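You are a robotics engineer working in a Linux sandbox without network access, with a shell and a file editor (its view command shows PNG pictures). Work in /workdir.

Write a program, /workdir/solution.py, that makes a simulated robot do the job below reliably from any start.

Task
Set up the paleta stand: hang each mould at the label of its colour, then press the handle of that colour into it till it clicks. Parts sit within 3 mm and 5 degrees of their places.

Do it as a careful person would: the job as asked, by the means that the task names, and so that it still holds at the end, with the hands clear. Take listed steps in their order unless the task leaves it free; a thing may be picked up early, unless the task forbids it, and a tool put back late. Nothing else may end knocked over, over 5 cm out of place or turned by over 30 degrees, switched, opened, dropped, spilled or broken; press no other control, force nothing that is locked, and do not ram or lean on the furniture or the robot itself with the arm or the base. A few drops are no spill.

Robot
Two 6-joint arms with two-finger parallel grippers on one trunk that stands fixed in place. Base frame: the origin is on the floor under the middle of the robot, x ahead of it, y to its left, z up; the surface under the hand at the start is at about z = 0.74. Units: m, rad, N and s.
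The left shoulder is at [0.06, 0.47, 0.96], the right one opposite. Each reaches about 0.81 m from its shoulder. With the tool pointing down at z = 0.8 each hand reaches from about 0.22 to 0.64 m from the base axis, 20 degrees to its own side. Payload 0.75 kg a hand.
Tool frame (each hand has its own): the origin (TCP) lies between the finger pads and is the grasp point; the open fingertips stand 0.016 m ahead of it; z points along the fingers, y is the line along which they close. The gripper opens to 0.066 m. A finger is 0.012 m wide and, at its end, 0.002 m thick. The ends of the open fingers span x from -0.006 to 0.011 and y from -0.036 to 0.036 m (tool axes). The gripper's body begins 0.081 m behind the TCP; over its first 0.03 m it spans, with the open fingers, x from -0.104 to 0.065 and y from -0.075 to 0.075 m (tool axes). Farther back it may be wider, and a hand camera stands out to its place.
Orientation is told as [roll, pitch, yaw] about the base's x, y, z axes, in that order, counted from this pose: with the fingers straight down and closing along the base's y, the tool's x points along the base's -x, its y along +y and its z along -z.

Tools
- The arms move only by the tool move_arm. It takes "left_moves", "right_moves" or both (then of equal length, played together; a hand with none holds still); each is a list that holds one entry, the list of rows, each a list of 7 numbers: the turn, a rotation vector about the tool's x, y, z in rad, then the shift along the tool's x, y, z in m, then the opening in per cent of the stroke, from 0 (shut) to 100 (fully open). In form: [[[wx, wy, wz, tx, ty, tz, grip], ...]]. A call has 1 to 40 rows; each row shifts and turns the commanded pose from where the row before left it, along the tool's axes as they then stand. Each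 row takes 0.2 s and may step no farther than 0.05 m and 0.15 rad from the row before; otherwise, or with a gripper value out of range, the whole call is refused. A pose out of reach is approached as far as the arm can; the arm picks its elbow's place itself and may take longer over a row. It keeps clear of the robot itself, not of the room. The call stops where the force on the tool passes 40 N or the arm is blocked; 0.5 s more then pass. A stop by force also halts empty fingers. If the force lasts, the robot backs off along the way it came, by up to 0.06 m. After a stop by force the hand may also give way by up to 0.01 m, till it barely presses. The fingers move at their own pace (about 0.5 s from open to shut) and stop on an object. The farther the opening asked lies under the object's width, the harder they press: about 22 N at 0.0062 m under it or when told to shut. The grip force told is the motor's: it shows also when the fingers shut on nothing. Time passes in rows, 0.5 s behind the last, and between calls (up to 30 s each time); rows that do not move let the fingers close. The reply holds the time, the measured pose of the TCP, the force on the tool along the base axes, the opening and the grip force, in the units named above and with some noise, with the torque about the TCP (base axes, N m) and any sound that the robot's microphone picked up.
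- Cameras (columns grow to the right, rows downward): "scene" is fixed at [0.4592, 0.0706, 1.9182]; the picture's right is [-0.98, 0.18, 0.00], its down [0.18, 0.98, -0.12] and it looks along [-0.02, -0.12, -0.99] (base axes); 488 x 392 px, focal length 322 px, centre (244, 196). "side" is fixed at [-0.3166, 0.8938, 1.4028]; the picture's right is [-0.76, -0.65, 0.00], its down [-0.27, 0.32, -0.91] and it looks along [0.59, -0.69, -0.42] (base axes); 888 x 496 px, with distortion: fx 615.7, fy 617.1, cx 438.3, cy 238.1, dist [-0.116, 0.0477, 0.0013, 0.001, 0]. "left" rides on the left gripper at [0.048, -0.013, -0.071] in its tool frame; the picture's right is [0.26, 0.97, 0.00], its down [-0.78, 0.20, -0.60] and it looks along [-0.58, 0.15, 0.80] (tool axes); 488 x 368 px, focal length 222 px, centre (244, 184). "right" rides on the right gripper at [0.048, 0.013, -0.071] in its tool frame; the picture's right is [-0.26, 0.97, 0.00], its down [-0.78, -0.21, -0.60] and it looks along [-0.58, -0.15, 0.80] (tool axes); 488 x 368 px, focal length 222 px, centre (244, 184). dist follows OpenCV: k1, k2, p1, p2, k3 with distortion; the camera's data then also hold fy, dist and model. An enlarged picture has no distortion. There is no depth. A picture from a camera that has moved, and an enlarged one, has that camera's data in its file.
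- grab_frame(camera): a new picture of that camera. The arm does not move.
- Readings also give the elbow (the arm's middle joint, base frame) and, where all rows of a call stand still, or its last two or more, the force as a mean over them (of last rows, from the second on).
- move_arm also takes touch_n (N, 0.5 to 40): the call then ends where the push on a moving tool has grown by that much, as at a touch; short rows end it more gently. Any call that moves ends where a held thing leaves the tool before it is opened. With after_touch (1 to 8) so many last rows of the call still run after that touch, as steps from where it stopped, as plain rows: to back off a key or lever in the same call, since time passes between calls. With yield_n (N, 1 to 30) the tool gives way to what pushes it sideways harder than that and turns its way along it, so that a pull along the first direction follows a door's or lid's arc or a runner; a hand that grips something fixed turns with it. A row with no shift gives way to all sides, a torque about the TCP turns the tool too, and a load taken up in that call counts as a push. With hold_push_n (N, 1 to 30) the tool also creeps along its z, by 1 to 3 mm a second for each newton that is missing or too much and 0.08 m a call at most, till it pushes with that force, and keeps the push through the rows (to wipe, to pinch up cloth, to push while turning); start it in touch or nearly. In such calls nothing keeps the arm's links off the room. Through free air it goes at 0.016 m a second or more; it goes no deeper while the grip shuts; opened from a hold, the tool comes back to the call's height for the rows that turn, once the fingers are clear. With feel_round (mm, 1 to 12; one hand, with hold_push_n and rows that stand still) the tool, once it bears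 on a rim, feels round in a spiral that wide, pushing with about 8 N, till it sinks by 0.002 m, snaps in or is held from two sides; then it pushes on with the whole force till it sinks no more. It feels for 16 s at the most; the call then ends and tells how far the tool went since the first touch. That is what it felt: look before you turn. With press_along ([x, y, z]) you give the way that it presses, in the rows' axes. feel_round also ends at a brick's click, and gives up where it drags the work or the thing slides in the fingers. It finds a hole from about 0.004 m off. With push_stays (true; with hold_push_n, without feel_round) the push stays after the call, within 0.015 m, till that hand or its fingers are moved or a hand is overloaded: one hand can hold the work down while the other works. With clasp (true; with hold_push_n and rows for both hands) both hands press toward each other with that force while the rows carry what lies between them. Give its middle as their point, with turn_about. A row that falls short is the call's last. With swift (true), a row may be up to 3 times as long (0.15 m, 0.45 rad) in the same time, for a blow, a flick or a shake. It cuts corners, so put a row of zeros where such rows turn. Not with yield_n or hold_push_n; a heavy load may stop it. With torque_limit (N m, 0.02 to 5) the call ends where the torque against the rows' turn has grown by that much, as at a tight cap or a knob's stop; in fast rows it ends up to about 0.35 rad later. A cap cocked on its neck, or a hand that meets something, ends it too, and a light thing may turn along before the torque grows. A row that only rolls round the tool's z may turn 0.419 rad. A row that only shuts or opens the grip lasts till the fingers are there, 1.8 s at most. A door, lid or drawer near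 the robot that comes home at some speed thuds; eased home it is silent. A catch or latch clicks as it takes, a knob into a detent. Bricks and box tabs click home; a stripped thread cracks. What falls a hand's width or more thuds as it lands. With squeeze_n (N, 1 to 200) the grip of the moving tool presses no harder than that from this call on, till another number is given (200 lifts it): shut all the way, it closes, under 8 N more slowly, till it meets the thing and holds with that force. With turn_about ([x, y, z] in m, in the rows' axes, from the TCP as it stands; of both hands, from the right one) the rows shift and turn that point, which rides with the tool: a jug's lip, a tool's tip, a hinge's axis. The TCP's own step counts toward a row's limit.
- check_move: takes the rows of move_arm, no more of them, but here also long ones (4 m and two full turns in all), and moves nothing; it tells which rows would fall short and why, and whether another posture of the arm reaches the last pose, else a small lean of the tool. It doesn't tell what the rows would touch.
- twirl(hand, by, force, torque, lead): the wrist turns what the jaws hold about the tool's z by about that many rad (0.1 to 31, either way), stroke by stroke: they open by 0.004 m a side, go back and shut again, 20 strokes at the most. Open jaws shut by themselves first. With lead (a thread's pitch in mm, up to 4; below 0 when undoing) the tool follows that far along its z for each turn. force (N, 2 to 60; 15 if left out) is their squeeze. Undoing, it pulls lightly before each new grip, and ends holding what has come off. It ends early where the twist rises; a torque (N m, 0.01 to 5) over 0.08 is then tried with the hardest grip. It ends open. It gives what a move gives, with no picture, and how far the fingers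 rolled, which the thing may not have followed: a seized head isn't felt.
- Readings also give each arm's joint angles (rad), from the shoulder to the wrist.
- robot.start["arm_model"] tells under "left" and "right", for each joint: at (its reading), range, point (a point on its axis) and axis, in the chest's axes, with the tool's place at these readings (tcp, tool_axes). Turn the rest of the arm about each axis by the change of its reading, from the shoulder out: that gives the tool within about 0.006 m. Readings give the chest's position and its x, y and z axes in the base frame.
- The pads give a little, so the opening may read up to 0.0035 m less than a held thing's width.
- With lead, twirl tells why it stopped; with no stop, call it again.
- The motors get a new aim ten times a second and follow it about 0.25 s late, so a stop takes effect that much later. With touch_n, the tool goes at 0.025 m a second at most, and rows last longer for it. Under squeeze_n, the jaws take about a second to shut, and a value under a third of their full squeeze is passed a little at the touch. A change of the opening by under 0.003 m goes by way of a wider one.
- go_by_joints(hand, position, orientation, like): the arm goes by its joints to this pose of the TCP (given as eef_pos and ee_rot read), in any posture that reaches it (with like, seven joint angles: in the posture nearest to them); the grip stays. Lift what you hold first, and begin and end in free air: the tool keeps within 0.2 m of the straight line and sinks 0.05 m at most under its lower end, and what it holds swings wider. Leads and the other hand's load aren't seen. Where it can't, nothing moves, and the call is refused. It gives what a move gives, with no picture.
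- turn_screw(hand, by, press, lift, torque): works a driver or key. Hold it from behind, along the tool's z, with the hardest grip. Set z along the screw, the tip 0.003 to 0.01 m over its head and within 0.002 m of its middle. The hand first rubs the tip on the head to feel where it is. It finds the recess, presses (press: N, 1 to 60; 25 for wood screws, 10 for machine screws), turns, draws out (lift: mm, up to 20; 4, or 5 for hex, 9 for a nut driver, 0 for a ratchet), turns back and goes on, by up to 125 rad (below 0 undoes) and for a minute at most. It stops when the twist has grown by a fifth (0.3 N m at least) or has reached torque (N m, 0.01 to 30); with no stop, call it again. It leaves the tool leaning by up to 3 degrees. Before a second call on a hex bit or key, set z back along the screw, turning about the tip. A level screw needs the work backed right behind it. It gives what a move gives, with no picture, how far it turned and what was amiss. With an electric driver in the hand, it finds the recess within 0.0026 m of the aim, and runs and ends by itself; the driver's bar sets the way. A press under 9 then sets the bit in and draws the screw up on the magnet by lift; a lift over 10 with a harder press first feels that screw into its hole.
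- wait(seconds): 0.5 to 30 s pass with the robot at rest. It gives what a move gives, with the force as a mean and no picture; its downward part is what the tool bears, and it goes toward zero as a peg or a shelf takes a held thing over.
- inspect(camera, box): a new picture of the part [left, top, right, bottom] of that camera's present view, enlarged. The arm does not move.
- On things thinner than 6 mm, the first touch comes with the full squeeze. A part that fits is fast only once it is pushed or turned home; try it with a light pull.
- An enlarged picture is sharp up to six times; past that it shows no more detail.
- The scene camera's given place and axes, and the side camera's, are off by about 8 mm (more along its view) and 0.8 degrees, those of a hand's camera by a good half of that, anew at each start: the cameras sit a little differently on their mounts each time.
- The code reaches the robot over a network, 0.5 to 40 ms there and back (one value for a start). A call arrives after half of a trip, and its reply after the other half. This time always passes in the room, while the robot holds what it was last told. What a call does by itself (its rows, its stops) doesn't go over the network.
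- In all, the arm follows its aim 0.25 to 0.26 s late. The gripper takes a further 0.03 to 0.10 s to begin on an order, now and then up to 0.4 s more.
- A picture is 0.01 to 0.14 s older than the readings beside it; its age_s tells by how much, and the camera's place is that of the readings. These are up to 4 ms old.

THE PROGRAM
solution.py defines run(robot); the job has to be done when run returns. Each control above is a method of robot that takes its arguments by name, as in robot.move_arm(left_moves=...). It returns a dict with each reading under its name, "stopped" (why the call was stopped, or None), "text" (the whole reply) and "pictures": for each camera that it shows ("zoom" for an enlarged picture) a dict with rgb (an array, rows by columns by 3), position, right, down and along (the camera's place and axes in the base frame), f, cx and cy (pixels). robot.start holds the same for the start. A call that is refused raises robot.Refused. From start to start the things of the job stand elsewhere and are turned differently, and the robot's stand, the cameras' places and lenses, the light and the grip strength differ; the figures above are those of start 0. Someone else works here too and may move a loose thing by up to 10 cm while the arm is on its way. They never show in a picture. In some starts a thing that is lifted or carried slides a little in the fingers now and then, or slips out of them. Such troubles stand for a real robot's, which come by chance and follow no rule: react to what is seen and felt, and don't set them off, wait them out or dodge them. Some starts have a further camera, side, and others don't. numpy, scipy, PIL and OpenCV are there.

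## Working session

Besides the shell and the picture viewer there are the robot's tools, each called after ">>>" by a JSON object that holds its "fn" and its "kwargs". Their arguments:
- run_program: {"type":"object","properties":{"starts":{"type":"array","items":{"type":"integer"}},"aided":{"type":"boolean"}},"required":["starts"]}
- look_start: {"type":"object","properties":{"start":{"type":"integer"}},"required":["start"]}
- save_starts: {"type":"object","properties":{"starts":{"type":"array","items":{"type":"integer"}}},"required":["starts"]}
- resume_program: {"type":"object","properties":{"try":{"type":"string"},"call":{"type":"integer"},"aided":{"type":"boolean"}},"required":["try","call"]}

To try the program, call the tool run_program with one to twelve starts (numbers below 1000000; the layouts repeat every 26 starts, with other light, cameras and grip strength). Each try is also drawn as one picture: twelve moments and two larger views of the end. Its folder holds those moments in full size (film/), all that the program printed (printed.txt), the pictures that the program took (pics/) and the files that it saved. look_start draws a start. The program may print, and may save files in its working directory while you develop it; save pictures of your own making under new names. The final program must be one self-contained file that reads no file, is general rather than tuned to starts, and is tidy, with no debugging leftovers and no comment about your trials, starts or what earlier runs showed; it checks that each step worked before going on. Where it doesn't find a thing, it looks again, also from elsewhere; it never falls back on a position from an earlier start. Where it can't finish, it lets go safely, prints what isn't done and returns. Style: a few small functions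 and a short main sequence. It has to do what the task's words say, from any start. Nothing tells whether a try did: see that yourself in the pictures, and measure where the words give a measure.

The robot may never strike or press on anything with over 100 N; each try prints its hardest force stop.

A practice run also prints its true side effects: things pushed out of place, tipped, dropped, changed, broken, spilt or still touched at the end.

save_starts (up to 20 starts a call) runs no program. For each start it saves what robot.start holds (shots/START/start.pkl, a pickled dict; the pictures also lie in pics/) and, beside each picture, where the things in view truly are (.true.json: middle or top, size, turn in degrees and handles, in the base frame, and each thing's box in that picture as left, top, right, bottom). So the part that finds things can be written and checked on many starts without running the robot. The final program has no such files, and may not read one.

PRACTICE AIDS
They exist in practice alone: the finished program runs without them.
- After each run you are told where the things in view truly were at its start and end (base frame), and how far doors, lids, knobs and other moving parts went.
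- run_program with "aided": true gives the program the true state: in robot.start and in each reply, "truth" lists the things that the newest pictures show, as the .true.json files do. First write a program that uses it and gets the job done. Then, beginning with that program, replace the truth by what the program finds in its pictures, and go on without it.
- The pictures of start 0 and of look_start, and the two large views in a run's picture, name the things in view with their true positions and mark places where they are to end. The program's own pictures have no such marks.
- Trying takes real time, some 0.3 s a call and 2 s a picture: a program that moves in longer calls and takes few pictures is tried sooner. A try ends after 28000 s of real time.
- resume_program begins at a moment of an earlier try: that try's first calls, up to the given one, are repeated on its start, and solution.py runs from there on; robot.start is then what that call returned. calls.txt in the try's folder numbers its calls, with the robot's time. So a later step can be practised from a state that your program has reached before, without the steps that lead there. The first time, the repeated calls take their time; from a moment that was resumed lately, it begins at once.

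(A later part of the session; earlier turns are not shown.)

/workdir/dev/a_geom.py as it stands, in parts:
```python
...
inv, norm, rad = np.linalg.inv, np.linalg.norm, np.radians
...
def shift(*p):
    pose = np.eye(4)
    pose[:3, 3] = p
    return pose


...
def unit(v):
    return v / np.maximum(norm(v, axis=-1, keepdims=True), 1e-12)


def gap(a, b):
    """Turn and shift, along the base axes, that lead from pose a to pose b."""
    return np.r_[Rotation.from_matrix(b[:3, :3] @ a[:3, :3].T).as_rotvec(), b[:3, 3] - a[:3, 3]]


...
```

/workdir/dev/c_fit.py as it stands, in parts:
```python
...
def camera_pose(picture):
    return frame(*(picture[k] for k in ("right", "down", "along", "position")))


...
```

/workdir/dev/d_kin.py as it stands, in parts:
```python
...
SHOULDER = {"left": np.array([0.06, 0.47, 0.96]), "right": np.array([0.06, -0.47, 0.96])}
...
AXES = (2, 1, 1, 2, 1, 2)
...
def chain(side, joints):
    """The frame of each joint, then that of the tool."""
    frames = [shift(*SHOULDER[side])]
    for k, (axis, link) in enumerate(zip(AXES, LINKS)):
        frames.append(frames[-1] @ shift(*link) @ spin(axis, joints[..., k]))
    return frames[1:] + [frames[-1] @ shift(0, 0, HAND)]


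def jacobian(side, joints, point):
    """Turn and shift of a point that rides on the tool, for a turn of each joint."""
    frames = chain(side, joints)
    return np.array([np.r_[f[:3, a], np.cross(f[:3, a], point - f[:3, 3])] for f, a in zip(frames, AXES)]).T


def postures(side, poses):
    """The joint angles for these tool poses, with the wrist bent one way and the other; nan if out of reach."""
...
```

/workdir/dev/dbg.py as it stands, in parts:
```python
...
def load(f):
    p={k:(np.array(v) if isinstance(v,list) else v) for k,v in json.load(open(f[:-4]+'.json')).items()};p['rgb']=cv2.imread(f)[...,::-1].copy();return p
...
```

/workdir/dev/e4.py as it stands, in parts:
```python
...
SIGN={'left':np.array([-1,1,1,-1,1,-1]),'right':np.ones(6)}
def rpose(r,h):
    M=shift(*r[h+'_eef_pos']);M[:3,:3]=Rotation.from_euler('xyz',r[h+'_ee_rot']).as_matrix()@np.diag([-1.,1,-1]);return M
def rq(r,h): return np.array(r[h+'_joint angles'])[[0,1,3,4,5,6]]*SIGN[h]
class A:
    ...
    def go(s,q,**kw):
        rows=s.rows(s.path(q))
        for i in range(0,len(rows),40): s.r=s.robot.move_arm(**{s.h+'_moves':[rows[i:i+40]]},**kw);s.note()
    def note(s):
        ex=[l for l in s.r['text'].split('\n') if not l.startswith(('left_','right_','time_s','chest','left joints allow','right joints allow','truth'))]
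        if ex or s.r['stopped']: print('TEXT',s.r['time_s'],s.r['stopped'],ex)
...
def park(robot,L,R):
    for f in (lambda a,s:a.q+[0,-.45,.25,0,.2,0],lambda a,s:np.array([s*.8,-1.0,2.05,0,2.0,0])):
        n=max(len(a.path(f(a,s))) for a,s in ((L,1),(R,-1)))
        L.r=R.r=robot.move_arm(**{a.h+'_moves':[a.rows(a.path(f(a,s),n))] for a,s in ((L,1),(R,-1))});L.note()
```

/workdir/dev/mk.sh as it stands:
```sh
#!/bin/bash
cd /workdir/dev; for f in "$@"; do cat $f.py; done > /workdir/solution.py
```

>>> {"fn": "run_program", "kwargs": {"starts": [0,1,2,3,4,5,6,7,8,9,10,11], "aided": true}}

```text
start 0: the program ran to its end; ended at 4 s after 7 calls; force stops 0; side effects: none; picture: runs/009_start0/film.png
truly, at the start (base frame, m): paleta stand middle [0.503, -0.073, 0.779], turned -107.0 degrees; green paleta mould middle [0.528, 0.238, 0.765], turned -73.0 degrees; pink paleta mould middle [0.486, 0.376, 0.765], turned -73.0 degrees; yellow paleta mould middle [0.55, 0.169, 0.765], turned -73.0 degrees; white paleta mould middle [0.507, 0.307, 0.765], turned -73.0 degrees; green paleta handle middle [0.367, -0.535, 0.758], turned 112.0 degrees; pink paleta handle middle [0.652, -0.406, 0.758], turned -71.0 degrees; yellow paleta handle middle [0.405, -0.293, 0.758], turned -31.0 degrees; white paleta handle middle [0.521, -0.351, 0.816], turned -85.0 degrees; handle holder middle [0.485, -0.4, 0.78], turned -85.0 degrees; mould board middle [0.518, 0.273, 0.748], turned -73.0 degrees
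truly, at the end (base frame, m): paleta stand middle [0.503, -0.073, 0.779], turned -107.0 degrees; green paleta mould middle [0.528, 0.238, 0.765], turned -73.0 degrees; pink paleta mould middle [0.486, 0.376, 0.765], turned -73.0 degrees; yellow paleta mould middle [0.55, 0.169, 0.765], turned -73.0 degrees; white paleta mould middle [0.507, 0.307, 0.765], turned -73.0 degrees; green paleta handle middle [0.367, -0.535, 0.758], turned 112.0 degrees; pink paleta handle middle [0.652, -0.406, 0.758], turned -71.0 degrees; yellow paleta handle middle [0.405, -0.293, 0.758], turned -31.0 degrees; white paleta handle middle [0.521, -0.351, 0.816], turned -85.0 degrees
4.4 [ 0.125  0.012  0.004 -0.031 -0.009  0.112] [-0.104  0.005  0.004  0.026 -0.005 -0.098]

start 1: the program ran to its end; ended at 5 s after 7 calls; force stops 0; side effects: none; picture: runs/009_start1/film.png
truly, at the start (base frame, m): paleta stand middle [0.49, -0.039, 0.779], turned -78.0 degrees; green paleta mould middle [0.464, 0.244, 0.765], turned -92.0 degrees; pink paleta mould middle [0.47, 0.388, 0.765], turned -92.0 degrees; yellow paleta mould middle [0.461, 0.173, 0.765], turned -92.0 degrees; white paleta mould middle [0.467, 0.316, 0.765], turned -92.0 degrees; green paleta handle middle [0.375, -0.425, 0.796], turned 113.0 degrees; pink paleta handle middle [0.585, -0.328, 0.758], turned -34.0 degrees; yellow paleta handle middle [0.324, -0.287, 0.758], turned 9.0 degrees; white paleta handle middle [0.494, -0.306, 0.816], turned -88.0 degrees; mould board middle [0.465, 0.28, 0.748], turned -92.0 degrees; handle holder middle [0.456, -0.352, 0.78], turned -88.0 degrees; paleta leaflet middle [0.731, -0.007, 0.873], turned -89.0 degrees
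truly, at the end (base frame, m): paleta stand middle [0.49, -0.039, 0.779], turned -78.0 degrees; green paleta mould middle [0.464, 0.244, 0.765], turned -92.0 degrees; pink paleta mould middle [0.47, 0.388, 0.765], turned -92.0 degrees; yellow paleta mould middle [0.461, 0.173, 0.765], turned -92.0 degrees; white paleta mould middle [0.467, 0.316, 0.765], turned -92.0 degrees; green paleta handle middle [0.375, -0.425, 0.796], turned 113.0 degrees; pink paleta handle middle [0.585, -0.328, 0.758], turned -34.0 degrees; yellow paleta handle middle [0.324, -0.287, 0.758], turned 9.0 degrees; white paleta handle middle [0.494, -0.306, 0.816], turned -88.0 degrees
4.5 [ 0.146  0.014  0.001 -0.037 -0.009  0.133] [-0.137  0.007  0.003  0.03  -0.002 -0.129]

start 2: the program ran to its end; ended at 5 s after 7 calls; force stops 0; side effects: none; picture: runs/009_start2/film.png
truly, at the start (base frame, m): paleta stand middle [0.448, 0.0, 0.779], turned -90.0 degrees; green paleta mould middle [0.386, 0.3, 0.765], turned -107.0 degrees; pink paleta mould middle [0.429, 0.437, 0.765], turned -107.0 degrees; yellow paleta mould middle [0.364, 0.231, 0.765], turned -107.0 degrees; white paleta mould middle [0.408, 0.369, 0.765], turned -107.0 degrees; green paleta handle middle [0.281, -0.268, 0.754], turned -93.0 degrees; pink paleta handle middle [0.438, -0.345, 0.816], turned -90.0 degrees; yellow paleta handle middle [0.4, -0.206, 0.762], turned 161.0 degrees; white paleta handle middle [0.539, -0.187, 0.758], turned 44.0 degrees; mould board middle [0.397, 0.334, 0.748], turned -107.0 degrees; handle holder middle [0.398, -0.3, 0.78], turned -90.0 degrees; paleta leaflet middle [0.672, -0.035, 0.873], turned -82.0 degrees
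truly, at the end (base frame, m): paleta stand middle [0.448, 0.0, 0.779], turned -90.0 degrees; green paleta mould middle [0.386, 0.3, 0.765], turned -107.0 degrees; pink paleta mould middle [0.429, 0.437, 0.765], turned -107.0 degrees; yellow paleta mould middle [0.364, 0.231, 0.765], turned -107.0 degrees; white paleta mould middle [0.408, 0.369, 0.765], turned -107.0 degrees; green paleta handle middle [0.281, -0.268, 0.754], turned -93.0 degrees; pink paleta handle middle [0.438, -0.345, 0.816], turned -90.0 degrees; yellow paleta handle middle [0.4, -0.206, 0.762], turned 161.0 degrees; white paleta handle middle [0.539, -0.187, 0.758], turned 44.0 degrees
TEXT 1.5 None ['head pan, tilt: [0.068, 1.103]']
TEXT 4.8 None ['head pan, tilt: [0.068, 1.103]']
4.8 [ 0.144  0.007 -0.003 -0.037 -0.002  0.133] [-0.169  0.012 -0.003  0.042  0.002 -0.157]

start 3: the program ran to its end; ended at 5 s after 7 calls; force stops 0; side effects: none; picture: runs/009_start3/film.png
truly, at the start (base frame, m): paleta stand middle [0.498, -0.004, 0.779], turned -96.0 degrees; green paleta mould middle [0.443, 0.296, 0.765], turned -87.0 degrees; pink paleta mould middle [0.435, 0.439, 0.765], turned -87.0 degrees; yellow paleta mould middle [0.447, 0.224, 0.765], turned -87.0 degrees; white paleta mould middle [0.439, 0.367, 0.765], turned -87.0 degrees; green paleta handle middle [0.302, -0.436, 0.758], turned 140.0 degrees; pink paleta handle middle [0.611, -0.359, 0.758], turned -120.0 degrees; yellow paleta handle middle [0.37, -0.252, 0.816], turned -79.0 degrees; white paleta handle middle [0.531, -0.249, 0.758], turned -140.0 degrees; handle holder middle [0.418, -0.289, 0.78], turned -79.0 degrees; mould board middle [0.441, 0.331, 0.748], turned -87.0 degrees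; paleta leaflet middle [0.718, -0.012, 0.873], turned -78.0 degrees
truly, at the end (base frame, m): paleta stand middle [0.498, -0.004, 0.779], turned -96.0 degrees; green paleta mould middle [0.443, 0.296, 0.765], turned -87.0 degrees; pink paleta mould middle [0.435, 0.439, 0.765], turned -87.0 degrees; yellow paleta mould middle [0.447, 0.224, 0.765], turned -87.0 degrees; white paleta mould middle [0.439, 0.367, 0.765], turned -87.0 degrees; green paleta handle middle [0.302, -0.436, 0.758], turned 140.0 degrees; pink paleta handle middle [0.611, -0.359, 0.758], turned -120.0 degrees; yellow paleta handle middle [0.37, -0.252, 0.816], turned -79.0 degrees; white paleta handle middle [0.531, -0.249, 0.758], turned -140.0 degrees
4.5 [ 0.139  0.002  0.009 -0.033 -0.003  0.127] [-0.076  0.007  0.003  0.035  0.    -0.066]

start 4: the program ran to its end; ended at 5 s after 7 calls; force stops 0; side effects: none; picture: runs/009_start4/film.png
truly, at the start (base frame, m): paleta stand middle [0.559, 0.007, 0.779], turned -77.0 degrees; green paleta mould middle [0.501, 0.29, 0.765], turned -89.0 degrees; pink paleta mould middle [0.498, 0.434, 0.765], turned -89.0 degrees; yellow paleta mould middle [0.502, 0.218, 0.765], turned -89.0 degrees; white paleta mould middle [0.499, 0.362, 0.765], turned -89.0 degrees; green paleta handle middle [0.453, -0.32, 0.816], turned -90.0 degrees; pink paleta handle middle [0.631, -0.275, 0.758], turned -83.0 degrees; yellow paleta handle middle [0.475, -0.144, 0.758], turned -70.0 degrees; white paleta handle middle [0.628, -0.214, 0.758], turned 133.0 degrees; handle holder middle [0.493, -0.275, 0.78], turned -90.0 degrees; mould board middle [0.5, 0.326, 0.748], turned -89.0 degrees
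truly, at the end (base frame, m): paleta stand middle [0.559, 0.007, 0.779], turned -77.0 degrees; green paleta mould middle [0.501, 0.29, 0.765], turned -89.0 degrees; pink paleta mould middle [0.498, 0.434, 0.765], turned -89.0 degrees; yellow paleta mould middle [0.502, 0.218, 0.765], turned -89.0 degrees; white paleta mould middle [0.499, 0.362, 0.765], turned -89.0 degrees; green paleta handle middle [0.453, -0.32, 0.816], turned -90.0 degrees; pink paleta handle middle [0.631, -0.275, 0.758], turned -83.0 degrees; yellow paleta handle middle [0.475, -0.144, 0.758], turned -70.0 degrees; white paleta handle middle [0.628, -0.214, 0.758], turned 133.0 degrees
4.7 [ 0.115  0.005 -0.003 -0.028  0.004  0.103] [-0.135  0.012 -0.001  0.037 -0.003 -0.12 ]

start 5: the program ran to its end; ended at 5 s after 7 calls; force stops 0; side effects: none; picture: runs/009_start5/film.png
truly, at the start (base frame, m): paleta stand middle [0.419, -0.099, 0.779], turned -87.0 degrees; green paleta mould middle [0.44, 0.195, 0.765], turned -96.0 degrees; pink paleta mould middle [0.456, 0.338, 0.765], turned -96.0 degrees; yellow paleta mould middle [0.433, 0.123, 0.765], turned -96.0 degrees; white paleta mould middle [0.448, 0.267, 0.765], turned -96.0 degrees; green paleta handle middle [0.314, -0.453, 0.816], turned -108.0 degrees; pink paleta handle middle [0.523, -0.473, 0.758], turned -4.0 degrees; yellow paleta handle middle [0.282, -0.306, 0.758], turned -175.0 degrees; white paleta handle middle [0.412, -0.331, 0.797], turned 163.0 degrees; handle holder middle [0.366, -0.422, 0.78], turned -108.0 degrees; mould board middle [0.444, 0.231, 0.748], turned -96.0 degrees; paleta leaflet middle [0.679, -0.105, 0.873], turned -98.0 degrees
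truly, at the end (base frame, m): paleta stand middle [0.419, -0.099, 0.779], turned -87.0 degrees; green paleta mould middle [0.44, 0.195, 0.765], turned -96.0 degrees; pink paleta mould middle [0.456, 0.338, 0.765], turned -96.0 degrees; yellow paleta mould middle [0.433, 0.123, 0.765], turned -96.0 degrees; white paleta mould middle [0.448, 0.267, 0.765], turned -96.0 degrees; green paleta handle middle [0.314, -0.453, 0.816], turned -108.0 degrees; pink paleta handle middle [0.523, -0.473, 0.758], turned -4.0 degrees; yellow paleta handle middle [0.282, -0.306, 0.758], turned -175.0 degrees; white paleta handle middle [0.412, -0.331, 0.797], turned 163.0 degrees
5.0 [ 0.184  0.012  0.003 -0.044  0.     0.168] [-0.113 -0.002 -0.003  0.035 -0.002 -0.105]

start 6: the program ran to its end; ended at 4 s after 7 calls; force stops 0; side effects: none; picture: runs/009_start6/film.png
truly, at the start (base frame, m): paleta stand middle [0.51, -0.043, 0.779], turned 105.0 degrees; green paleta mould middle [0.449, 0.24, 0.765], turned -88.0 degrees; pink paleta mould middle [0.443, 0.384, 0.765], turned -88.0 degrees; yellow paleta mould middle [0.451, 0.168, 0.765], turned -88.0 degrees; white paleta mould middle [0.446, 0.312, 0.765], turned -88.0 degrees; green paleta handle middle [0.387, -0.422, 0.816], turned -76.0 degrees; pink paleta handle middle [0.548, -0.407, 0.756], turned 76.0 degrees; yellow paleta handle middle [0.365, -0.334, 0.816], turned -76.0 degrees; white paleta handle middle [0.613, -0.307, 0.758], turned 61.0 degrees; handle holder middle [0.414, -0.368, 0.78], turned -76.0 degrees; mould board middle [0.447, 0.276, 0.748], turned -88.0 degrees; paleta leaflet middle [0.734, -0.022, 0.873], turned -92.0 degrees
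truly, at the end (base frame, m): paleta stand middle [0.51, -0.043, 0.779], turned 105.0 degrees; green paleta mould middle [0.449, 0.24, 0.765], turned -88.0 degrees; pink paleta mould middle [0.443, 0.384, 0.765], turned -88.0 degrees; yellow paleta mould middle [0.451, 0.168, 0.765], turned -88.0 degrees; white paleta mould middle [0.446, 0.312, 0.765], turned -88.0 degrees; green paleta handle middle [0.387, -0.422, 0.816], turned -76.0 degrees; pink paleta handle middle [0.548, -0.407, 0.756], turned 76.0 degrees; yellow paleta handle middle [0.365, -0.334, 0.816], turned -76.0 degrees; white paleta handle middle [0.613, -0.307, 0.758], turned 61.0 degrees
4.4 [ 0.188  0.01   0.004 -0.04  -0.002  0.175] [-0.149  0.005 -0.003  0.035 -0.002 -0.134]

start 7: the program ran to its end; ended at 5 s after 7 calls; force stops 0; side effects: none; picture: runs/009_start7/film.png
truly, at the start (base frame, m): paleta stand middle [0.403, -0.06, 0.779], turned -82.0 degrees; green paleta mould middle [0.369, 0.252, 0.765], turned -80.0 degrees; pink paleta mould middle [0.345, 0.394, 0.765], turned -80.0 degrees; yellow paleta mould middle [0.381, 0.181, 0.765], turned -80.0 degrees; white paleta mould middle [0.357, 0.323, 0.765], turned -80.0 degrees; green paleta handle middle [0.296, -0.504, 0.758], turned -23.0 degrees; pink paleta handle middle [0.399, -0.497, 0.758], turned -112.0 degrees; yellow paleta handle middle [0.258, -0.305, 0.758], turned -102.0 degrees; white paleta handle middle [0.452, -0.3, 0.816], turned -91.0 degrees; mould board middle [0.363, 0.288, 0.748], turned -80.0 degrees; handle holder middle [0.411, -0.344, 0.78], turned -91.0 degrees; paleta leaflet middle [0.672, -0.057, 0.873], turned -100.0 degrees
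truly, at the end (base frame, m): paleta stand middle [0.403, -0.06, 0.779], turned -82.0 degrees; green paleta mould middle [0.369, 0.252, 0.765], turned -80.0 degrees; pink paleta mould middle [0.345, 0.394, 0.765], turned -80.0 degrees; yellow paleta mould middle [0.381, 0.181, 0.765], turned -80.0 degrees; white paleta mould middle [0.357, 0.323, 0.765], turned -80.0 degrees; green paleta handle middle [0.296, -0.504, 0.758], turned -23.0 degrees; pink paleta handle middle [0.399, -0.497, 0.758], turned -112.0 degrees; yellow paleta handle middle [0.258, -0.305, 0.758], turned -102.0 degrees; white paleta handle middle [0.452, -0.3, 0.816], turned -91.0 degrees
4.7 [ 0.155  0.01   0.001 -0.038  0.     0.138] [-0.111  0.009 -0.001  0.03  -0.002 -0.101]

start 8: the program ran to its end; ended at 5 s after 7 calls; force stops 0; side effects: none; picture: runs/009_start8/film.png
truly, at the start (base frame, m): paleta stand middle [0.495, -0.048, 0.779], turned -73.0 degrees; green paleta mould middle [0.466, 0.252, 0.765], turned -95.0 degrees; pink paleta mould middle [0.48, 0.396, 0.765], turned -95.0 degrees; yellow paleta mould middle [0.46, 0.181, 0.765], turned -95.0 degrees; white paleta mould middle [0.473, 0.324, 0.765], turned -95.0 degrees; green paleta handle middle [0.347, -0.451, 0.764], turned -128.0 degrees; pink paleta handle middle [0.607, -0.436, 0.758], turned 120.0 degrees; yellow paleta handle middle [0.564, -0.245, 0.756], turned 63.0 degrees; white paleta handle middle [0.57, -0.365, 0.758], turned -21.0 degrees; mould board middle [0.47, 0.288, 0.748], turned -95.0 degrees; handle holder middle [0.446, -0.355, 0.78], turned -102.0 degrees; paleta leaflet middle [0.719, -0.024, 0.873], turned -92.0 degrees
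truly, at the end (base frame, m): paleta stand middle [0.495, -0.048, 0.779], turned -73.0 degrees; green paleta mould middle [0.466, 0.252, 0.765], turned -95.0 degrees; pink paleta mould middle [0.48, 0.396, 0.765], turned -95.0 degrees; yellow paleta mould middle [0.46, 0.181, 0.765], turned -95.0 degrees; white paleta mould middle [0.473, 0.324, 0.765], turned -95.0 degrees; green paleta handle middle [0.347, -0.451, 0.764], turned -128.0 degrees; pink paleta handle middle [0.607, -0.436, 0.758], turned 120.0 degrees; yellow paleta handle middle [0.564, -0.245, 0.756], turned 63.0 degrees; white paleta handle middle [0.57, -0.365, 0.758], turned -21.0 degrees
4.3 [ 0.153  0.01  -0.003 -0.044 -0.002  0.136] [-0.162  0.003  0.001  0.033  0.004 -0.148]

start 9: the program ran to its end; ended at 5 s after 7 calls; force stops 0; side effects: none; picture: runs/009_start9/film.png
truly, at the start (base frame, m): paleta stand middle [0.473, -0.056, 0.779], turned -116.0 degrees; green paleta mould middle [0.454, 0.246, 0.765], turned -84.0 degrees; pink paleta mould middle [0.44, 0.389, 0.765], turned -84.0 degrees; yellow paleta mould middle [0.461, 0.174, 0.765], turned -84.0 degrees; white paleta mould middle [0.447, 0.317, 0.765], turned -84.0 degrees; green paleta handle middle [0.358, -0.485, 0.758], turned 121.0 degrees; pink paleta handle middle [0.541, -0.332, 0.753], turned -128.0 degrees; yellow paleta handle middle [0.325, -0.307, 0.763], turned -161.0 degrees; white paleta handle middle [0.462, -0.289, 0.816], turned -90.0 degrees; mould board middle [0.45, 0.282, 0.748], turned -84.0 degrees; handle holder middle [0.422, -0.334, 0.78], turned -90.0 degrees; paleta leaflet middle [0.724, -0.008, 0.873], turned -93.0 degrees
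truly, at the end (base frame, m): paleta stand middle [0.473, -0.056, 0.779], turned -116.0 degrees; green paleta mould middle [0.454, 0.246, 0.765], turned -84.0 degrees; pink paleta mould middle [0.44, 0.389, 0.765], turned -84.0 degrees; yellow paleta mould middle [0.461, 0.174, 0.765], turned -84.0 degrees; white paleta mould middle [0.447, 0.317, 0.765], turned -84.0 degrees; green paleta handle middle [0.358, -0.485, 0.758], turned 121.0 degrees; pink paleta handle middle [0.541, -0.332, 0.753], turned -128.0 degrees; yellow paleta handle middle [0.325, -0.307, 0.763], turned -161.0 degrees; white paleta handle middle [0.462, -0.289, 0.816], turned -90.0 degrees
4.6 [ 0.162  0.014  0.001 -0.037  0.     0.147] [-0.102  0.012 -0.003  0.03  -0.002 -0.098]

start 10: the program ran to its end; ended at 5 s after 7 calls; force stops 0; side effects: none; picture: runs/009_start10/film.png
truly, at the start (base frame, m): paleta stand middle [0.584, -0.136, 0.779], turned -84.0 degrees; green paleta mould middle [0.498, 0.144, 0.765], turned -90.0 degrees; pink paleta mould middle [0.498, 0.288, 0.765], turned -90.0 degrees; yellow paleta mould middle [0.498, 0.072, 0.765], turned -90.0 degrees; white paleta mould middle [0.498, 0.216, 0.765], turned -90.0 degrees; green paleta handle middle [0.415, -0.483, 0.807], turned 82.0 degrees; pink paleta handle middle [0.707, -0.479, 0.758], turned 27.0 degrees; yellow paleta handle middle [0.449, -0.3, 0.758], turned -119.0 degrees; white paleta handle middle [0.618, -0.424, 0.756], turned 85.0 degrees; mould board middle [0.498, 0.18, 0.748], turned -90.0 degrees; handle holder middle [0.49, -0.453, 0.78], turned -94.0 degrees
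truly, at the end (base frame, m): paleta stand middle [0.584, -0.136, 0.779], turned -84.0 degrees; green paleta mould middle [0.498, 0.144, 0.765], turned -90.0 degrees; pink paleta mould middle [0.498, 0.288, 0.765], turned -90.0 degrees; yellow paleta mould middle [0.498, 0.072, 0.765], turned -90.0 degrees; white paleta mould middle [0.498, 0.216, 0.765], turned -90.0 degrees; green paleta handle middle [0.415, -0.483, 0.807], turned 82.0 degrees; pink paleta handle middle [0.707, -0.479, 0.758], turned 27.0 degrees; yellow paleta handle middle [0.449, -0.3, 0.758], turned -119.0 degrees; white paleta handle middle [0.618, -0.424, 0.756], turned 85.0 degrees
5.3 [ 0.165  0.009  0.003 -0.04  -0.002  0.143] [-0.123  0.009  0.006  0.031 -0.005 -0.11 ]

start 11: the program ran to its end; ended at 5 s after 7 calls; force stops 0; side effects: none; picture: runs/009_start11/film.png
truly, at the start (base frame, m): paleta stand middle [0.419, -0.058, 0.779], turned -86.0 degrees; green paleta mould middle [0.428, 0.251, 0.765], turned -95.0 degrees; pink paleta mould middle [0.441, 0.394, 0.765], turned -95.0 degrees; yellow paleta mould middle [0.421, 0.179, 0.765], turned -95.0 degrees; white paleta mould middle [0.434, 0.322, 0.765], turned -95.0 degrees; green paleta handle middle [0.24, -0.233, 0.771], turned -154.0 degrees; pink paleta handle middle [0.506, -0.365, 0.756], turned 128.0 degrees; yellow paleta handle middle [0.258, -0.165, 0.758], turned 71.0 degrees; white paleta handle middle [0.506, -0.279, 0.756], turned -75.0 degrees; handle holder middle [0.385, -0.332, 0.78], turned -92.0 degrees; mould board middle [0.431, 0.287, 0.748], turned -95.0 degrees; paleta leaflet middle [0.672, -0.031, 0.873], turned -100.0 degrees
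truly, at the end (base frame, m): paleta stand middle [0.419, -0.058, 0.779], turned -86.0 degrees; green paleta mould middle [0.428, 0.251, 0.765], turned -95.0 degrees; pink paleta mould middle [0.441, 0.394, 0.765], turned -95.0 degrees; yellow paleta mould middle [0.421, 0.179, 0.765], turned -95.0 degrees; white paleta mould middle [0.434, 0.322, 0.765], turned -95.0 degrees; green paleta handle middle [0.24, -0.233, 0.771], turned -154.0 degrees; pink paleta handle middle [0.506, -0.365, 0.756], turned 128.0 degrees; yellow paleta handle middle [0.258, -0.165, 0.758], turned 71.0 degrees; white paleta handle middle [0.506, -0.279, 0.756], turned -75.0 degrees
4.6 [ 0.191  0.01   0.003 -0.044  0.     0.173] [-0.17   0.003  0.008  0.038  0.    -0.154]
```

```bash
cd /workdir
cat > dev/e4c.py <<'E'
def gbj(a,q):
    M=chain(a.h,q)[-1];like=np.insert(q*SIGN[a.h],2,0)
    a.r=a.robot.go_by_joints(hand=a.h,position=M[:3,3].tolist(),orientation=Rotation.from_matrix(M[:3,:3]@np.diag([-1.,1,-1])).as_euler('xyz').tolist(),like=like.tolist())
    a.cmd=M;a.q=q;a.note()
def rqq(a):
    c=postures(a.h,rpose(a.r,a.h));return c[norm(c-rq(a.r,a.h),axis=1).argmin()]
def run(robot):
    np.set_printoptions(precision=3,suppress=True,linewidth=170)
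    L,R=A(robot,'left'),A(robot,'right');fr=[]
    for a in (L,R):
        gbj(a,a.q+[0,-.3,.15,0,.15,0]);print(a.r['time_s'],rqq(a)-a.q)
    park(robot,L,R);print(L.r['time_s'],rq(L.r,'left')-L.q,rq(R.r,'right')-R.q)
    rng=np.random.default_rng(1)
    def rec(a,k): fr.append(dict(h=a.h,k=k,cmd=a.q.copy(),q=rqq(a),f=a.r[a.h+'_ft_force'],t=a.r[a.h+'_torque'],time=a.r['time_s']))
    for a,s in ((L,1),(R,-1)):
        a.go(np.array([s*.05,-.3,1.6,0,1.2,0]))
        for i in range(9):
            while True:
                q=np.array([s*rng.uniform(0,.5 if s>0 else .1),rng.uniform(-.4,1.1),rng.uniform(.5,2.2),rng.uniform(-1.5,1.5),rng.uniform(.4,1.6),rng.uniform(-2.5,2.5)])
                F=chain(a.h,np.linspace(a.q,q,12));T=F[-1]
                if T[:,2,3].min()>(.97 if s>0 else 1.0) and T[-1,2,3]<1.08 and F[3][:,2,3].min()>1 and T[:,0,3].min()>.3 and T[:,0,3].max()<.8 and abs(T[:,1,3]).max()<(.9 if s>0 else .6) and abs(T[:,1,3]).min()>.38:break
            a.go(q);rec(a,1)
            a.r=robot.wait(seconds=.5);rec(a,2)
            for k in range(5):
                a.go(q+rng.choice([-1,1],6)*[.02,.05,.03,.03,.03,.03]*rng.uniform(.2,1,6));rec(a,0)
            a.go(q);rec(a,0)
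        if s>0:
            a.go(np.array([.3,.5,.7,0,.8,0]));n=unit(a.cmd[:3,3]-SHOULDER[a.h])
            loc=a.cmd[:3,:3].T@n*.03
            r=robot.move_arm(left_moves=[[[0,0,0,*loc,100]]*3]);print(r['text'],r['stopped'],r.keys())
            print(r['left_eef_pos'],a.cmd[:3,3])
            a.r=robot.move_arm(left_moves=[[[0,0,0,*-loc,100]]*3]);a.note();print(a.r['left_eef_pos'])
            gbj(a,np.array([.3,0,1.2,0,.8,0]));print(a.r['time_s'],rqq(a)-a.q)
            a.go(np.array([.3,0,1.2,.5,.4,0]));a.go(np.array([.3,0,1.2,.5,-.5,0]));print('flip',rq(a.r,a.h));a.go(np.array([.3,0,1.2,-.8,.6,1]));print('flip',rq(a.r,a.h))
        a.go(np.array([s*.3,-.6,1.7,0,1.8,0]))
    pickle.dump(fr,open('fr.pkl','wb'))
E
dev/mk.sh a_geom c_fit d_kin e4 e4c
```

```text
(no output)
```

>>> {"fn": "run_program", "kwargs": {"starts": [1,7], "aided": true}}

```text
start 1: the program ran to its end; ended at 187 s after 159 calls; force stops 0; side effects: none; picture: runs/010_start1/film.png
truly, at the start (base frame, m): paleta stand middle [0.49, -0.039, 0.779], turned -78.0 degrees; green paleta mould middle [0.464, 0.244, 0.765], turned -92.0 degrees; pink paleta mould middle [0.47, 0.388, 0.765], turned -92.0 degrees; yellow paleta mould middle [0.461, 0.173, 0.765], turned -92.0 degrees; white paleta mould middle [0.467, 0.316, 0.765], turned -92.0 degrees; green paleta handle middle [0.375, -0.425, 0.796], turned 113.0 degrees; pink paleta handle middle [0.585, -0.328, 0.758], turned -34.0 degrees; yellow paleta handle middle [0.324, -0.287, 0.758], turned 9.0 degrees; white paleta handle middle [0.494, -0.306, 0.816], turned -88.0 degrees; mould board middle [0.465, 0.28, 0.748], turned -92.0 degrees; handle holder middle [0.456, -0.352, 0.78], turned -88.0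 degrees; paleta leaflet middle [0.731, -0.007, 0.873], turned -89.0 degrees
truly, at the end (base frame, m): paleta stand middle [0.49, -0.039, 0.779], turned -78.0 degrees; green paleta mould middle [0.464, 0.244, 0.765], turned -92.0 degrees; pink paleta mould middle [0.47, 0.388, 0.765], turned -92.0 degrees; yellow paleta mould middle [0.461, 0.173, 0.765], turned -92.0 degrees; white paleta mould middle [0.467, 0.316, 0.765], turned -92.0 degrees; green paleta handle middle [0.375, -0.425, 0.796], turned 113.0 degrees; pink paleta handle middle [0.585, -0.328, 0.758], turned -34.0 degrees; yellow paleta handle middle [0.324, -0.287, 0.758], turned 9.0 degrees; white paleta handle middle [0.494, -0.306, 0.816], turned -88.0 degrees
1.1 [-0.002  0.033 -0.    -0.    -0.011 -0.004]
2.1 [-0.001  0.031 -0.001 -0.001 -0.007 -0.001]
5.8 [-0.013  0.012 -0.003  0.002 -0.005 -0.002] [-0.006  0.009  0.003  0.    -0.007 -0.017]
time_s: 95.9
left_eef_pos: [0.7077, 0.6686, 1.2201]
left_ee_rot: [-0.002, -1.129, 0.302]
left_ft_force: [-8.2, -2.8, -3.3]
left_torque: [0.01, -0.18, -0.03]
left_opening: 0.066
left_finger_force: 0.1
left_joint angles: [-0.297, 0.723, 0.0, 0.284, -0.005, 1.005, 0.003]
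left_elbow: [0.2922, 0.5409, 1.146]
left hand out of reach, approached as far as the arm can: row 1 (row 1: the arm is stretched; short by 0.01 m and 0.0 rad)
right_eef_pos: [0.0996, -0.5123, 1.1201]
right_ee_rot: [-0.002, -0.087, -0.796]
right_ft_force: [1.3, 0.4, 0.8]
right_torque: [0.01, -0.01, 0.0]
right_opening: 0.066
right_finger_force: 0.0
right_joint angles: [-0.817, -1.002, 0.0, 2.059, 0.0, 1.997, -0.023]
right_elbow: [-0.091, -0.3093, 1.172]
left joints allow a turn about the tool's z of: [2.967, -2.967]
chest position: [0.0, -0.0002, 0.9599]
chest axes: [[1.0, 0.0, 0.0], [0.0, 1.0, 0.0], [0.0, 0.0, 1.0]] None dict_keys(['stopped', 'text', 'time_s', 'left_eef_pos', 'left_ee_rot', 'left_ft_force', 'left_torque', 'left_opening', 'left_finger_force', 'left_joint angles', 'left_elbow', 'left hand out of reach, approached as far as the arm can', 'right_eef_pos', 'right_ee_rot', 'right_ft_force', 'right_torque', 'right_opening', 'right_finger_force', 'right_joint angles', 'right_elbow', "left joints allow a turn about the tool's z of", 'chest position', 'chest axes', 'truth', 'pictures'])
[0.7077, 0.6686, 1.2201] [0.688 0.664 1.22 ]
[0.6359, 0.6477, 1.1734]
98.2 [-0.003  0.036  0.016  0.005 -0.005 -0.003]
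flip [ 0.302  0.033  1.204  0.508 -0.478 -0.005]
flip [ 0.307  0.031  1.204 -0.81   0.6    1.016]

start 7: the program ran to its end; ended at 185 s after 159 calls; force stops 0; side effects: none; picture: runs/010_start7/film.png
truly, at the start (base frame, m): paleta stand middle [0.403, -0.06, 0.779], turned -82.0 degrees; green paleta mould middle [0.369, 0.252, 0.765], turned -80.0 degrees; pink paleta mould middle [0.345, 0.394, 0.765], turned -80.0 degrees; yellow paleta mould middle [0.381, 0.181, 0.765], turned -80.0 degrees; white paleta mould middle [0.357, 0.323, 0.765], turned -80.0 degrees; green paleta handle middle [0.296, -0.504, 0.758], turned -23.0 degrees; pink paleta handle middle [0.399, -0.497, 0.758], turned -112.0 degrees; yellow paleta handle middle [0.258, -0.305, 0.758], turned -102.0 degrees; white paleta handle middle [0.452, -0.3, 0.816], turned -91.0 degrees; mould board middle [0.363, 0.288, 0.748], turned -80.0 degrees; handle holder middle [0.411, -0.344, 0.78], turned -91.0 degrees; paleta leaflet middle [0.672, -0.057, 0.873], turned -100.0 degrees
truly, at the end (base frame, m): paleta stand middle [0.403, -0.06, 0.779], turned -82.0 degrees; green paleta mould middle [0.369, 0.252, 0.765], turned -80.0 degrees; pink paleta mould middle [0.345, 0.394, 0.765], turned -80.0 degrees; yellow paleta mould middle [0.381, 0.181, 0.765], turned -80.0 degrees; white paleta mould middle [0.357, 0.323, 0.765], turned -80.0 degrees; green paleta handle middle [0.296, -0.504, 0.758], turned -23.0 degrees; pink paleta handle middle [0.399, -0.497, 0.758], turned -112.0 degrees; yellow paleta handle middle [0.258, -0.305, 0.758], turned -102.0 degrees; white paleta handle middle [0.452, -0.3, 0.816], turned -91.0 degrees
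1.1 [-0.     0.032  0.001  0.002 -0.01   0.   ]
2.1 [-0.002  0.024 -0.001  0.002 -0.008 -0.003]
6.0 [-0.029  0.005 -0.001  0.005 -0.002 -0.019] [ 0.02   0.005 -0.003 -0.003  0.007  0.017]
time_s: 94.9
left_eef_pos: [0.7082, 0.6672, 1.22]
left_ee_rot: [-0.012, -1.131, 0.309]
left_ft_force: [-4.6, -1.7, -1.0]
left_torque: [-0.07, -0.07, -0.02]
left_opening: 0.066
left_finger_force: 0.1
left_joint angles: [-0.295, 0.719, 0.0, 0.293, 0.0, 1.0, 0.005]
left_elbow: [0.2921, 0.5409, 1.1461]
left hand out of reach, approached as far as the arm can: row 1 (row 1: the arm is stretched; short by 0.011 m and 0.0 rad)
right_eef_pos: [0.1001, -0.5114, 1.1215]
right_ee_rot: [-0.002, -0.086, -0.801]
right_ft_force: [-0.3, -0.1, 0.9]
right_torque: [-0.02, 0.02, -0.02]
right_opening: 0.066
right_finger_force: 0.1
right_joint angles: [-0.785, -1.0, 0.0, 2.054, -0.003, 2.002, 0.014]
right_elbow: [-0.096, -0.3141, 1.1723]
left joints allow a turn about the tool's z of: [2.967, -2.967]
chest position: [-0.0001, 0.0002, 0.96]
chest axes: [[1.0, 0.0, 0.0], [0.0, 1.0, 0.0], [0.0, 0.0, 1.0]] None dict_keys(['stopped', 'text', 'time_s', 'left_eef_pos', 'left_ee_rot', 'left_ft_force', 'left_torque', 'left_opening', 'left_finger_force', 'left_joint angles', 'left_elbow', 'left hand out of reach, approached as far as the arm can', 'right_eef_pos', 'right_ee_rot', 'right_ft_force', 'right_torque', 'right_opening', 'right_finger_force', 'right_joint angles', 'right_elbow', "left joints allow a turn about the tool's z of", 'chest position', 'chest axes', 'truth', 'pictures'])
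[0.7082, 0.6672, 1.22] [0.688 0.664 1.22 ]
[0.6353, 0.6457, 1.1682]
97.2 [-0.002  0.032  0.021  0.001 -0.012 -0.002]
flip [ 0.298  0.031  1.21   0.496 -0.489  0.009]
flip [ 0.298  0.031  1.208 -0.787  0.595  0.995]
```

```bash
cd /workdir; cat > dev/cal6.py <<'E'
for f in ('a_geom','c_fit','d_kin','dbg'): exec(open(f'/workdir/dev/{f}.py').read())
np.set_printoptions(precision=1)
for run in ('010_start1','010_start7'):
  fr=pickle.load(open(f'runs/{run}/fr.pkl','rb'))
  for h in ('left','right'):
    D=[d for d in fr if d['h']==h];Q=np.array([d['q'] for d in D]);C=np.array([d['cmd'] for d in D]);E=(Q-C)*1000;K=np.array([d['k'] for d in D])
    dQ=np.diff(Q,axis=0,prepend=Q[:1])*1000
    F=chain(h,Q)
    def lever(j,p): return np.cross(F[j][:,:3,AXES[j]],p-F[j][:,:3,3])[:,2]*-1
    com=F[-1][:,:3,3]-.11*F[-1][:,:3,2]
    print(run,h,'creep in wait',dQ[K==2].std(0))
    for j in range(6):
        m=(abs(dQ[:,j])>6)&(K!=2);m[0]=False;s=np.sign(dQ[:,j])
        g=lever(j,com) if j else 0*s
        if j==1: g=.5*lever(1,com)+.5*lever(1,F[2][:,:3,3])
        A_=np.c_[np.ones(len(s)),g,s,s*abs(g)][m];x=np.linalg.lstsq(A_,E[m,j],rcond=None)[0]
        r=E[m,j]-A_@x
        print('  q%d'%(j+1),m.sum(),'c,g,s,s|g|',x,'rms %.1f'%r.std(),'big %.1f small %.1f'%((r*s[m])[K[m]==1].mean(),(r*s[m])[K[m]==0].mean()),'g range',np.round([g.min()*100,g.max()*100]))
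    tau=np.array([jacobian(h,d['q'],f[:3,3]).T@np.r_[d['t'],d['f']] for d,f in zip(D,F[-1])])
    for j in range(6):
        g=lever(j,com) if j else 0*s
        if j==1: g=.5*lever(1,com)+.5*lever(1,F[2][:,:3,3])
        A_=np.c_[E[:,j]/1000,g,np.ones(len(g))];x=np.linalg.lstsq(A_,tau[:,j],rcond=None)[0];print('   k%d'%(j+1),x,'%.2f/%.2f'%((tau[:,j]-A_@x).std(),tau[:,j].std()),end='')
    print()
E
python3 dev/cal6.py
```

```text
010_start1 left creep in wait [0.5 2.7 4.8 4.  1.6 2.3]
  q1 53 c,g,s,s|g| [-1.   0.  -2.5  0. ] rms 1.9 big -0.2 small 0.0 g range [0. 0.]
  q2 36 c,g,s,s|g| [  3.4  59.7 -13.5 -20.3] rms 5.4 big -0.5 small 0.1 g range [22. 46.]
  q3 42 c,g,s,s|g| [-18.   68.6 -29.5  69.5] rms 10.1 big 0.3 small -0.1 g range [27. 38.]
  q4 53 c,g,s,s|g| [  1.  120.   -1.6 -49.8] rms 4.7 big -1.5 small 0.3 g range [-7.  6.]
  q5 50 c,g,s,s|g| [ 1.4 36.9 -2.6 37.9] rms 5.7 big 1.3 small -0.2 g range [-1.  5.]
  q6 47 c,g,s,s|g| [ 0.9  0.  -1.9  0. ] rms 6.2 big -3.9 small 0.8 g range [-0.  0.]
   k1 [-24.5   0.    0.2] 1.01/1.02   k2 [29.6  1.  -0.4] 1.15/1.30   k3 [114.5  10.3  -3.4] 1.83/2.30   k4 [-5.5  2.5 -0. ] 0.35/0.36   k5 [12.1 25.7 -0.3] 1.71/1.80   k6 [ 0.6 -0.   0. ] 0.05/0.05
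010_start1 right creep in wait [0.5 3.6 5.3 5.2 3.3 5. ]
  q1 40 c,g,s,s|g| [-0.4  0.  -2.6  0. ] rms 2.1 big 0.0 small -0.0 g range [0. 0.]
  q2 36 c,g,s,s|g| [  6.4  45.7 -12.5 -29.4] rms 3.6 big -1.3 small 0.4 g range [10. 47.]
  q3 47 c,g,s,s|g| [-42.7 151.6 -16.6  29. ] rms 6.6 big -2.5 small 0.5 g range [28. 37.]
  q4 52 c,g,s,s|g| [   0.4   36.7   -1.7 -117.7] rms 7.7 big 0.5 small -0.1 g range [-1.  4.]
  q5 41 c,g,s,s|g| [ 2.4 38.1 -5.9 23.7] rms 3.9 big -0.1 small 0.0 g range [-1.  7.]
  q6 46 c,g,s,s|g| [-0.4  0.  -2.3  0. ] rms 7.0 big -3.3 small 0.7 g range [-0.  0.]
   k1 [-4.2  0.  -0. ] 0.56/0.56   k2 [47.1 -1.8 -0.1] 0.99/1.35   k3 [145.2  -9.4   2.2] 1.50/1.98   k4 [ 4.8 -0.9  0. ] 0.20/0.21   k5 [27.5  9.7 -0.3] 1.16/1.21   k6 [ 1.8 -0.   0. ] 0.05/0.05
010_start7 left creep in wait [0.8 0.9 2.1 4.6 3.9 3. ]
  q1 50 c,g,s,s|g| [-0.7  0.  -3.1  0. ] rms 1.2 big 0.8 small -0.1 g range [0. 0.]
  q2 35 c,g,s,s|g| [  3.9  58.  -13.6 -21.5] rms 3.1 big -0.2 small 0.1 g range [22. 46.]
  q3 46 c,g,s,s|g| [-16.2  65.5 -28.1  68.2] rms 8.4 big -2.1 small 0.4 g range [27. 38.]
  q4 48 c,g,s,s|g| [  1.6  98.8  -0.6 -78.4] rms 4.6 big -2.3 small 0.5 g range [-7.  6.]
  q5 48 c,g,s,s|g| [ 2.2 18.3 -4.9 38.9] rms 5.2 big 0.0 small -0.0 g range [-1.  5.]
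  q6 52 c,g,s,s|g| [ 1.2  0.  -2.2 -0. ] rms 5.8 big -5.0 small 0.9 g range [-0.  0.]
   k1 [7.7 0.  0.2] 0.96/0.96   k2 [45.5 -0.2 -0.5] 1.09/1.39   k3 [119.7   4.3  -1.8] 1.63/2.04   k4 [ 1.8  1.6 -0. ] 0.32/0.33   k5 [22.4 19.3 -0.3] 1.51/1.58   k6 [ 1.5  0.  -0. ] 0.05/0.05
010_start7 right creep in wait [0.6 2.5 3.1 5.2 3.1 4.5]
  q1 39 c,g,s,s|g| [ 0.1  0.  -2.8  0. ] rms 2.1 big 0.2 small -0.0 g range [0. 0.]
  q2 41 c,g,s,s|g| [  2.5  61.9  -9.8 -26.9] rms 2.1 big -0.7 small 0.2 g range [10. 47.]
  q3 42 c,g,s,s|g| [ -7.5  37.7 -18.   28.4] rms 3.4 big -1.7 small 0.4 g range [28. 37.]
  q4 53 c,g,s,s|g| [ -2.  237.9  -3.3  25.7] rms 7.3 big -6.4 small 1.1 g range [-1.  4.]
  q5 46 c,g,s,s|g| [-0.1 68.9 -5.9 22.9] rms 4.8 big 3.5 small -0.7 g range [-1.  7.]
  q6 51 c,g,s,s|g| [-0.6 -0.  -2.  -0. ] rms 8.4 big -5.8 small 1.1 g range [-0.  0.]
   k1 [26.5  0.  -0. ] 0.60/0.61   k2 [45.9 -0.8 -0.3] 1.05/1.30   k3 [229.6  -3.5   0.2] 0.93/2.23   k4 [ 0.3 -1.4  0. ] 0.23/0.23   k5 [31.5 10.1 -0.3] 1.21/1.28   k6 [-0.6  0.  -0. ] 0.04/0.04
```

```bash
cd /workdir; cat > dev/e4d.py <<'E'
exec(open('/workdir/dev/e4c.py').read().split('def run')[0])
def run(robot):
    np.set_printoptions(precision=1,suppress=True,linewidth=170)
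    a=A(robot,'left');gbj(a,a.q+[0,-.3,.15,0,.15,0])
    a.go(np.array([.3,0,1.3,0,1,0]))
    q=np.array([.3,.7,1.05,.6,.8,-.5]);a.go(q);print('big',(rqq(a)-q)*1000)
    for i in range(3): a.r=robot.wait(seconds=.5);print(' w',(rqq(a)-q)*1000)
    c=0
    for d in [4]*4+[-4]*2+[-8]*2+[-16]*2+[-4]*3+[40,4,4,4]:
        c+=d;a.go(q+c/1000*np.array([.5,1,1,1,1,1]));x=(rqq(a)-q)*1000
        a.r=robot.wait(seconds=.5);print(c,x,(rqq(a)-q)*1000-x,np.array(a.r['left_ft_force']))
E
dev/mk.sh a_geom c_fit d_kin e4 e4d
```

```text
(no output)
```

>>> {"fn": "run_program", "kwargs": {"starts": [1], "aided": true}}

```text
start 1: the program ran to its end; ended at 40 s after 40 calls; force stops 0; side effects: none; picture: runs/011_start1/film.png
truly, at the start (base frame, m): paleta stand middle [0.49, -0.039, 0.779], turned -78.0 degrees; green paleta mould middle [0.464, 0.244, 0.765], turned -92.0 degrees; pink paleta mould middle [0.47, 0.388, 0.765], turned -92.0 degrees; yellow paleta mould middle [0.461, 0.173, 0.765], turned -92.0 degrees; white paleta mould middle [0.467, 0.316, 0.765], turned -92.0 degrees; green paleta handle middle [0.375, -0.425, 0.796], turned 113.0 degrees; pink paleta handle middle [0.585, -0.328, 0.758], turned -34.0 degrees; yellow paleta handle middle [0.324, -0.287, 0.758], turned 9.0 degrees; white paleta handle middle [0.494, -0.306, 0.816], turned -88.0 degrees; mould board middle [0.465, 0.28, 0.748], turned -92.0 degrees; handle holder middle [0.456, -0.352, 0.78], turned -88.0 degrees; paleta leaflet middle [0.731, -0.007, 0.873], turned -89.0 degrees
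truly, at the end (base frame, m): paleta stand middle [0.49, -0.039, 0.779], turned -78.0 degrees; green paleta mould middle [0.464, 0.244, 0.765], turned -92.0 degrees; pink paleta mould middle [0.47, 0.388, 0.765], turned -92.0 degrees; yellow paleta mould middle [0.461, 0.173, 0.765], turned -92.0 degrees; white paleta mould middle [0.467, 0.316, 0.765], turned -92.0 degrees; green paleta handle middle [0.375, -0.425, 0.796], turned 113.0 degrees; pink paleta handle middle [0.585, -0.328, 0.758], turned -34.0 degrees; yellow paleta handle middle [0.324, -0.287, 0.758], turned 9.0 degrees; white paleta handle middle [0.494, -0.306, 0.816], turned -88.0 degrees; wooden tray middle [0.783, 0.65, 0.752], turned -90.0 degrees; folded blue t-shirt middle [0.493, 0.648, 0.771], turned -89.0 degrees; folded blue t-shirt middle [0.497, 0.641, 0.75], turned -91.0 degrees; handle holder middle [0.456, -0.352, 0.78], turned -88.0 degrees
big [ 2.1  3.3 20.1 -9.9 -0.8  5.8]
 w [ 1.  12.2  2.2 -6.7  6.   4.9]
 w [ 1.2 11.2  4.3 -6.3  2.8  3.6]
 w [ 1.3 12.   2.2 -7.   3.9  4.7]
4 [ 1.  16.7  5.4 -0.7  9.3  4.9] [ 0.1  0.5 -1.  -0.3  0.3  0.5] [-12.   -3.8  -0.5]
8 [ 1.8 18.7  2.9  1.9 13.1  9. ] [ 0.4 -0.2  1.6 -0.  -1.1  1.5] [-0.4 -1.1  3. ]
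12 [ 4.4 17.8 16.7 12.3  7.6  9.5] [ 0.7 -0.5  5.2  0.4 -1.8 -0.5] [4.7 0.1 3.7]
16 [ 5.5 23.2 21.2 12.2 13.9 16.9] [ 0.1  0.8 -1.   0.5  1.4  0.2] [-5.4 -2.3  1.2]
12 [ 5.  24.6 19.   7.9 16.7 15.1] [-0.2  0.4 -0.3  0.1  0.1 -0.3] [-4.8 -1.9  2. ]
8 [ 4.2 25.8 16.1 11.  14.2  4.9] [ 0.  -0.8  1.6  0.5 -3.4  0. ] [-1.7 -1.2  1. ]
0 [-0.7 23.9 12.6  6.6  6.3 -6.8] [-0.4  1.3 -3.2 -4.5 -1.1  1.5] [-3.7 -1.8 -0.1]
-8 [ -3.   24.4  -3.7 -13.5   4.   -1.3] [-0.6 -0.  -2.2 -1.4  0.2  0. ] [-8.6 -2.2 -2.8]
-24 [ -9.2  23.5 -11.1 -31.2 -15.4 -11. ] [-1.4 -0.3 -1.4  0.9 -0.4 -5.9] [ 0.8  0.5 -3.4]
-40 [-19.7   7.4 -20.4 -38.1 -37.3 -39.7] [ 0.4 -1.5  1.7 -0.3 -4.7 -1.3] [ 7.9  1.7 -3.1]
-44 [-21.8   5.5 -32.6 -43.1 -38.4 -47.1] [-0.  -1.1  0.8  1.  -2.2 -2.8] [ 9.9  3.9 -1.5]
-48 [-21.8   1.2 -31.8 -52.4 -47.1 -46.8] [ 0.4 -0.7  0.1 -2.4 -1.6  1.9] [ 4.7  1.2 -3.3]
-52 [-23.9  -2.  -38.6 -50.2 -49.5 -58.7] [-1.  -0.4 -1.7  1.1  0.7 -1.2] [10.   2.1 -2. ]
-12 [ -9.4  -2.5 -15.3 -14.7 -14.7 -20. ] [ 0.3 -0.1  3.8  1.6 -1.6 -0.3] [1.9 0.6 2.8]
-8 [ -4.3  -0.2 -10.2 -16.1 -10.8  -7.2] [-0.4  1.3 -0.3  2.6  1.3 -2.2] [1.  1.1 2.4]
-4 [ -4.1   3.9  -8.7 -10.6  -3.7  -4. ] [ 0.4  0.9  2.9  1.1 -1.1  0.5] [-0.7 -0.9  3.4]
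0 [-2.4  6.9 -2.9 -7.8 -0.4 -2. ] [ 1.9 -0.6  4.3 -1.  -1.6  1.6] [ 0.4 -0.7  2.1]
```

```bash
cd /workdir; cat > dev/e4d.py <<'E'
exec(open('/workdir/dev/e4c.py').read().split('def run')[0])
def run(robot):
    np.set_printoptions(precision=1,suppress=True,linewidth=190)
    a=A(robot,'left');gbj(a,a.q+[0,-.3,.15,0,.15,0])
    a.go(np.array([.3,0,1.3,0,1,0]))
    q=np.array([.3,.7,1.05,.6,.8,-.5]);a.go(q);M=a.cmd.copy();C=None
    def show(tag,cam=False):
        nonlocal C
        s=''
        if cam:
            P=camera_pose(robot.grab_frame(camera='left')['pictures']['left'])
            if C is None:C=P
            s=gap(C,P)*1000
        print(tag,gap(M,rpose(a.r,'left'))*1000,(rq(a.r,'left')-q)*1000,s)
    for i in range(5): a.r=robot.wait(seconds=.5);show('w',1)
    for i in range(4): a.go(q);show('z',1)
    for i in range(12):
        a.go(postures('left',shift(0,0,-.001*(i+1))@M)[0]);show(i+1)
    for i in range(6):
        a.go(postures('left',shift(0,.001*(i+1),-.012)@M)[0]);show(i+1)
E
dev/mk.sh a_geom c_fit d_kin e4 e4d
```

```text
(no output)
```

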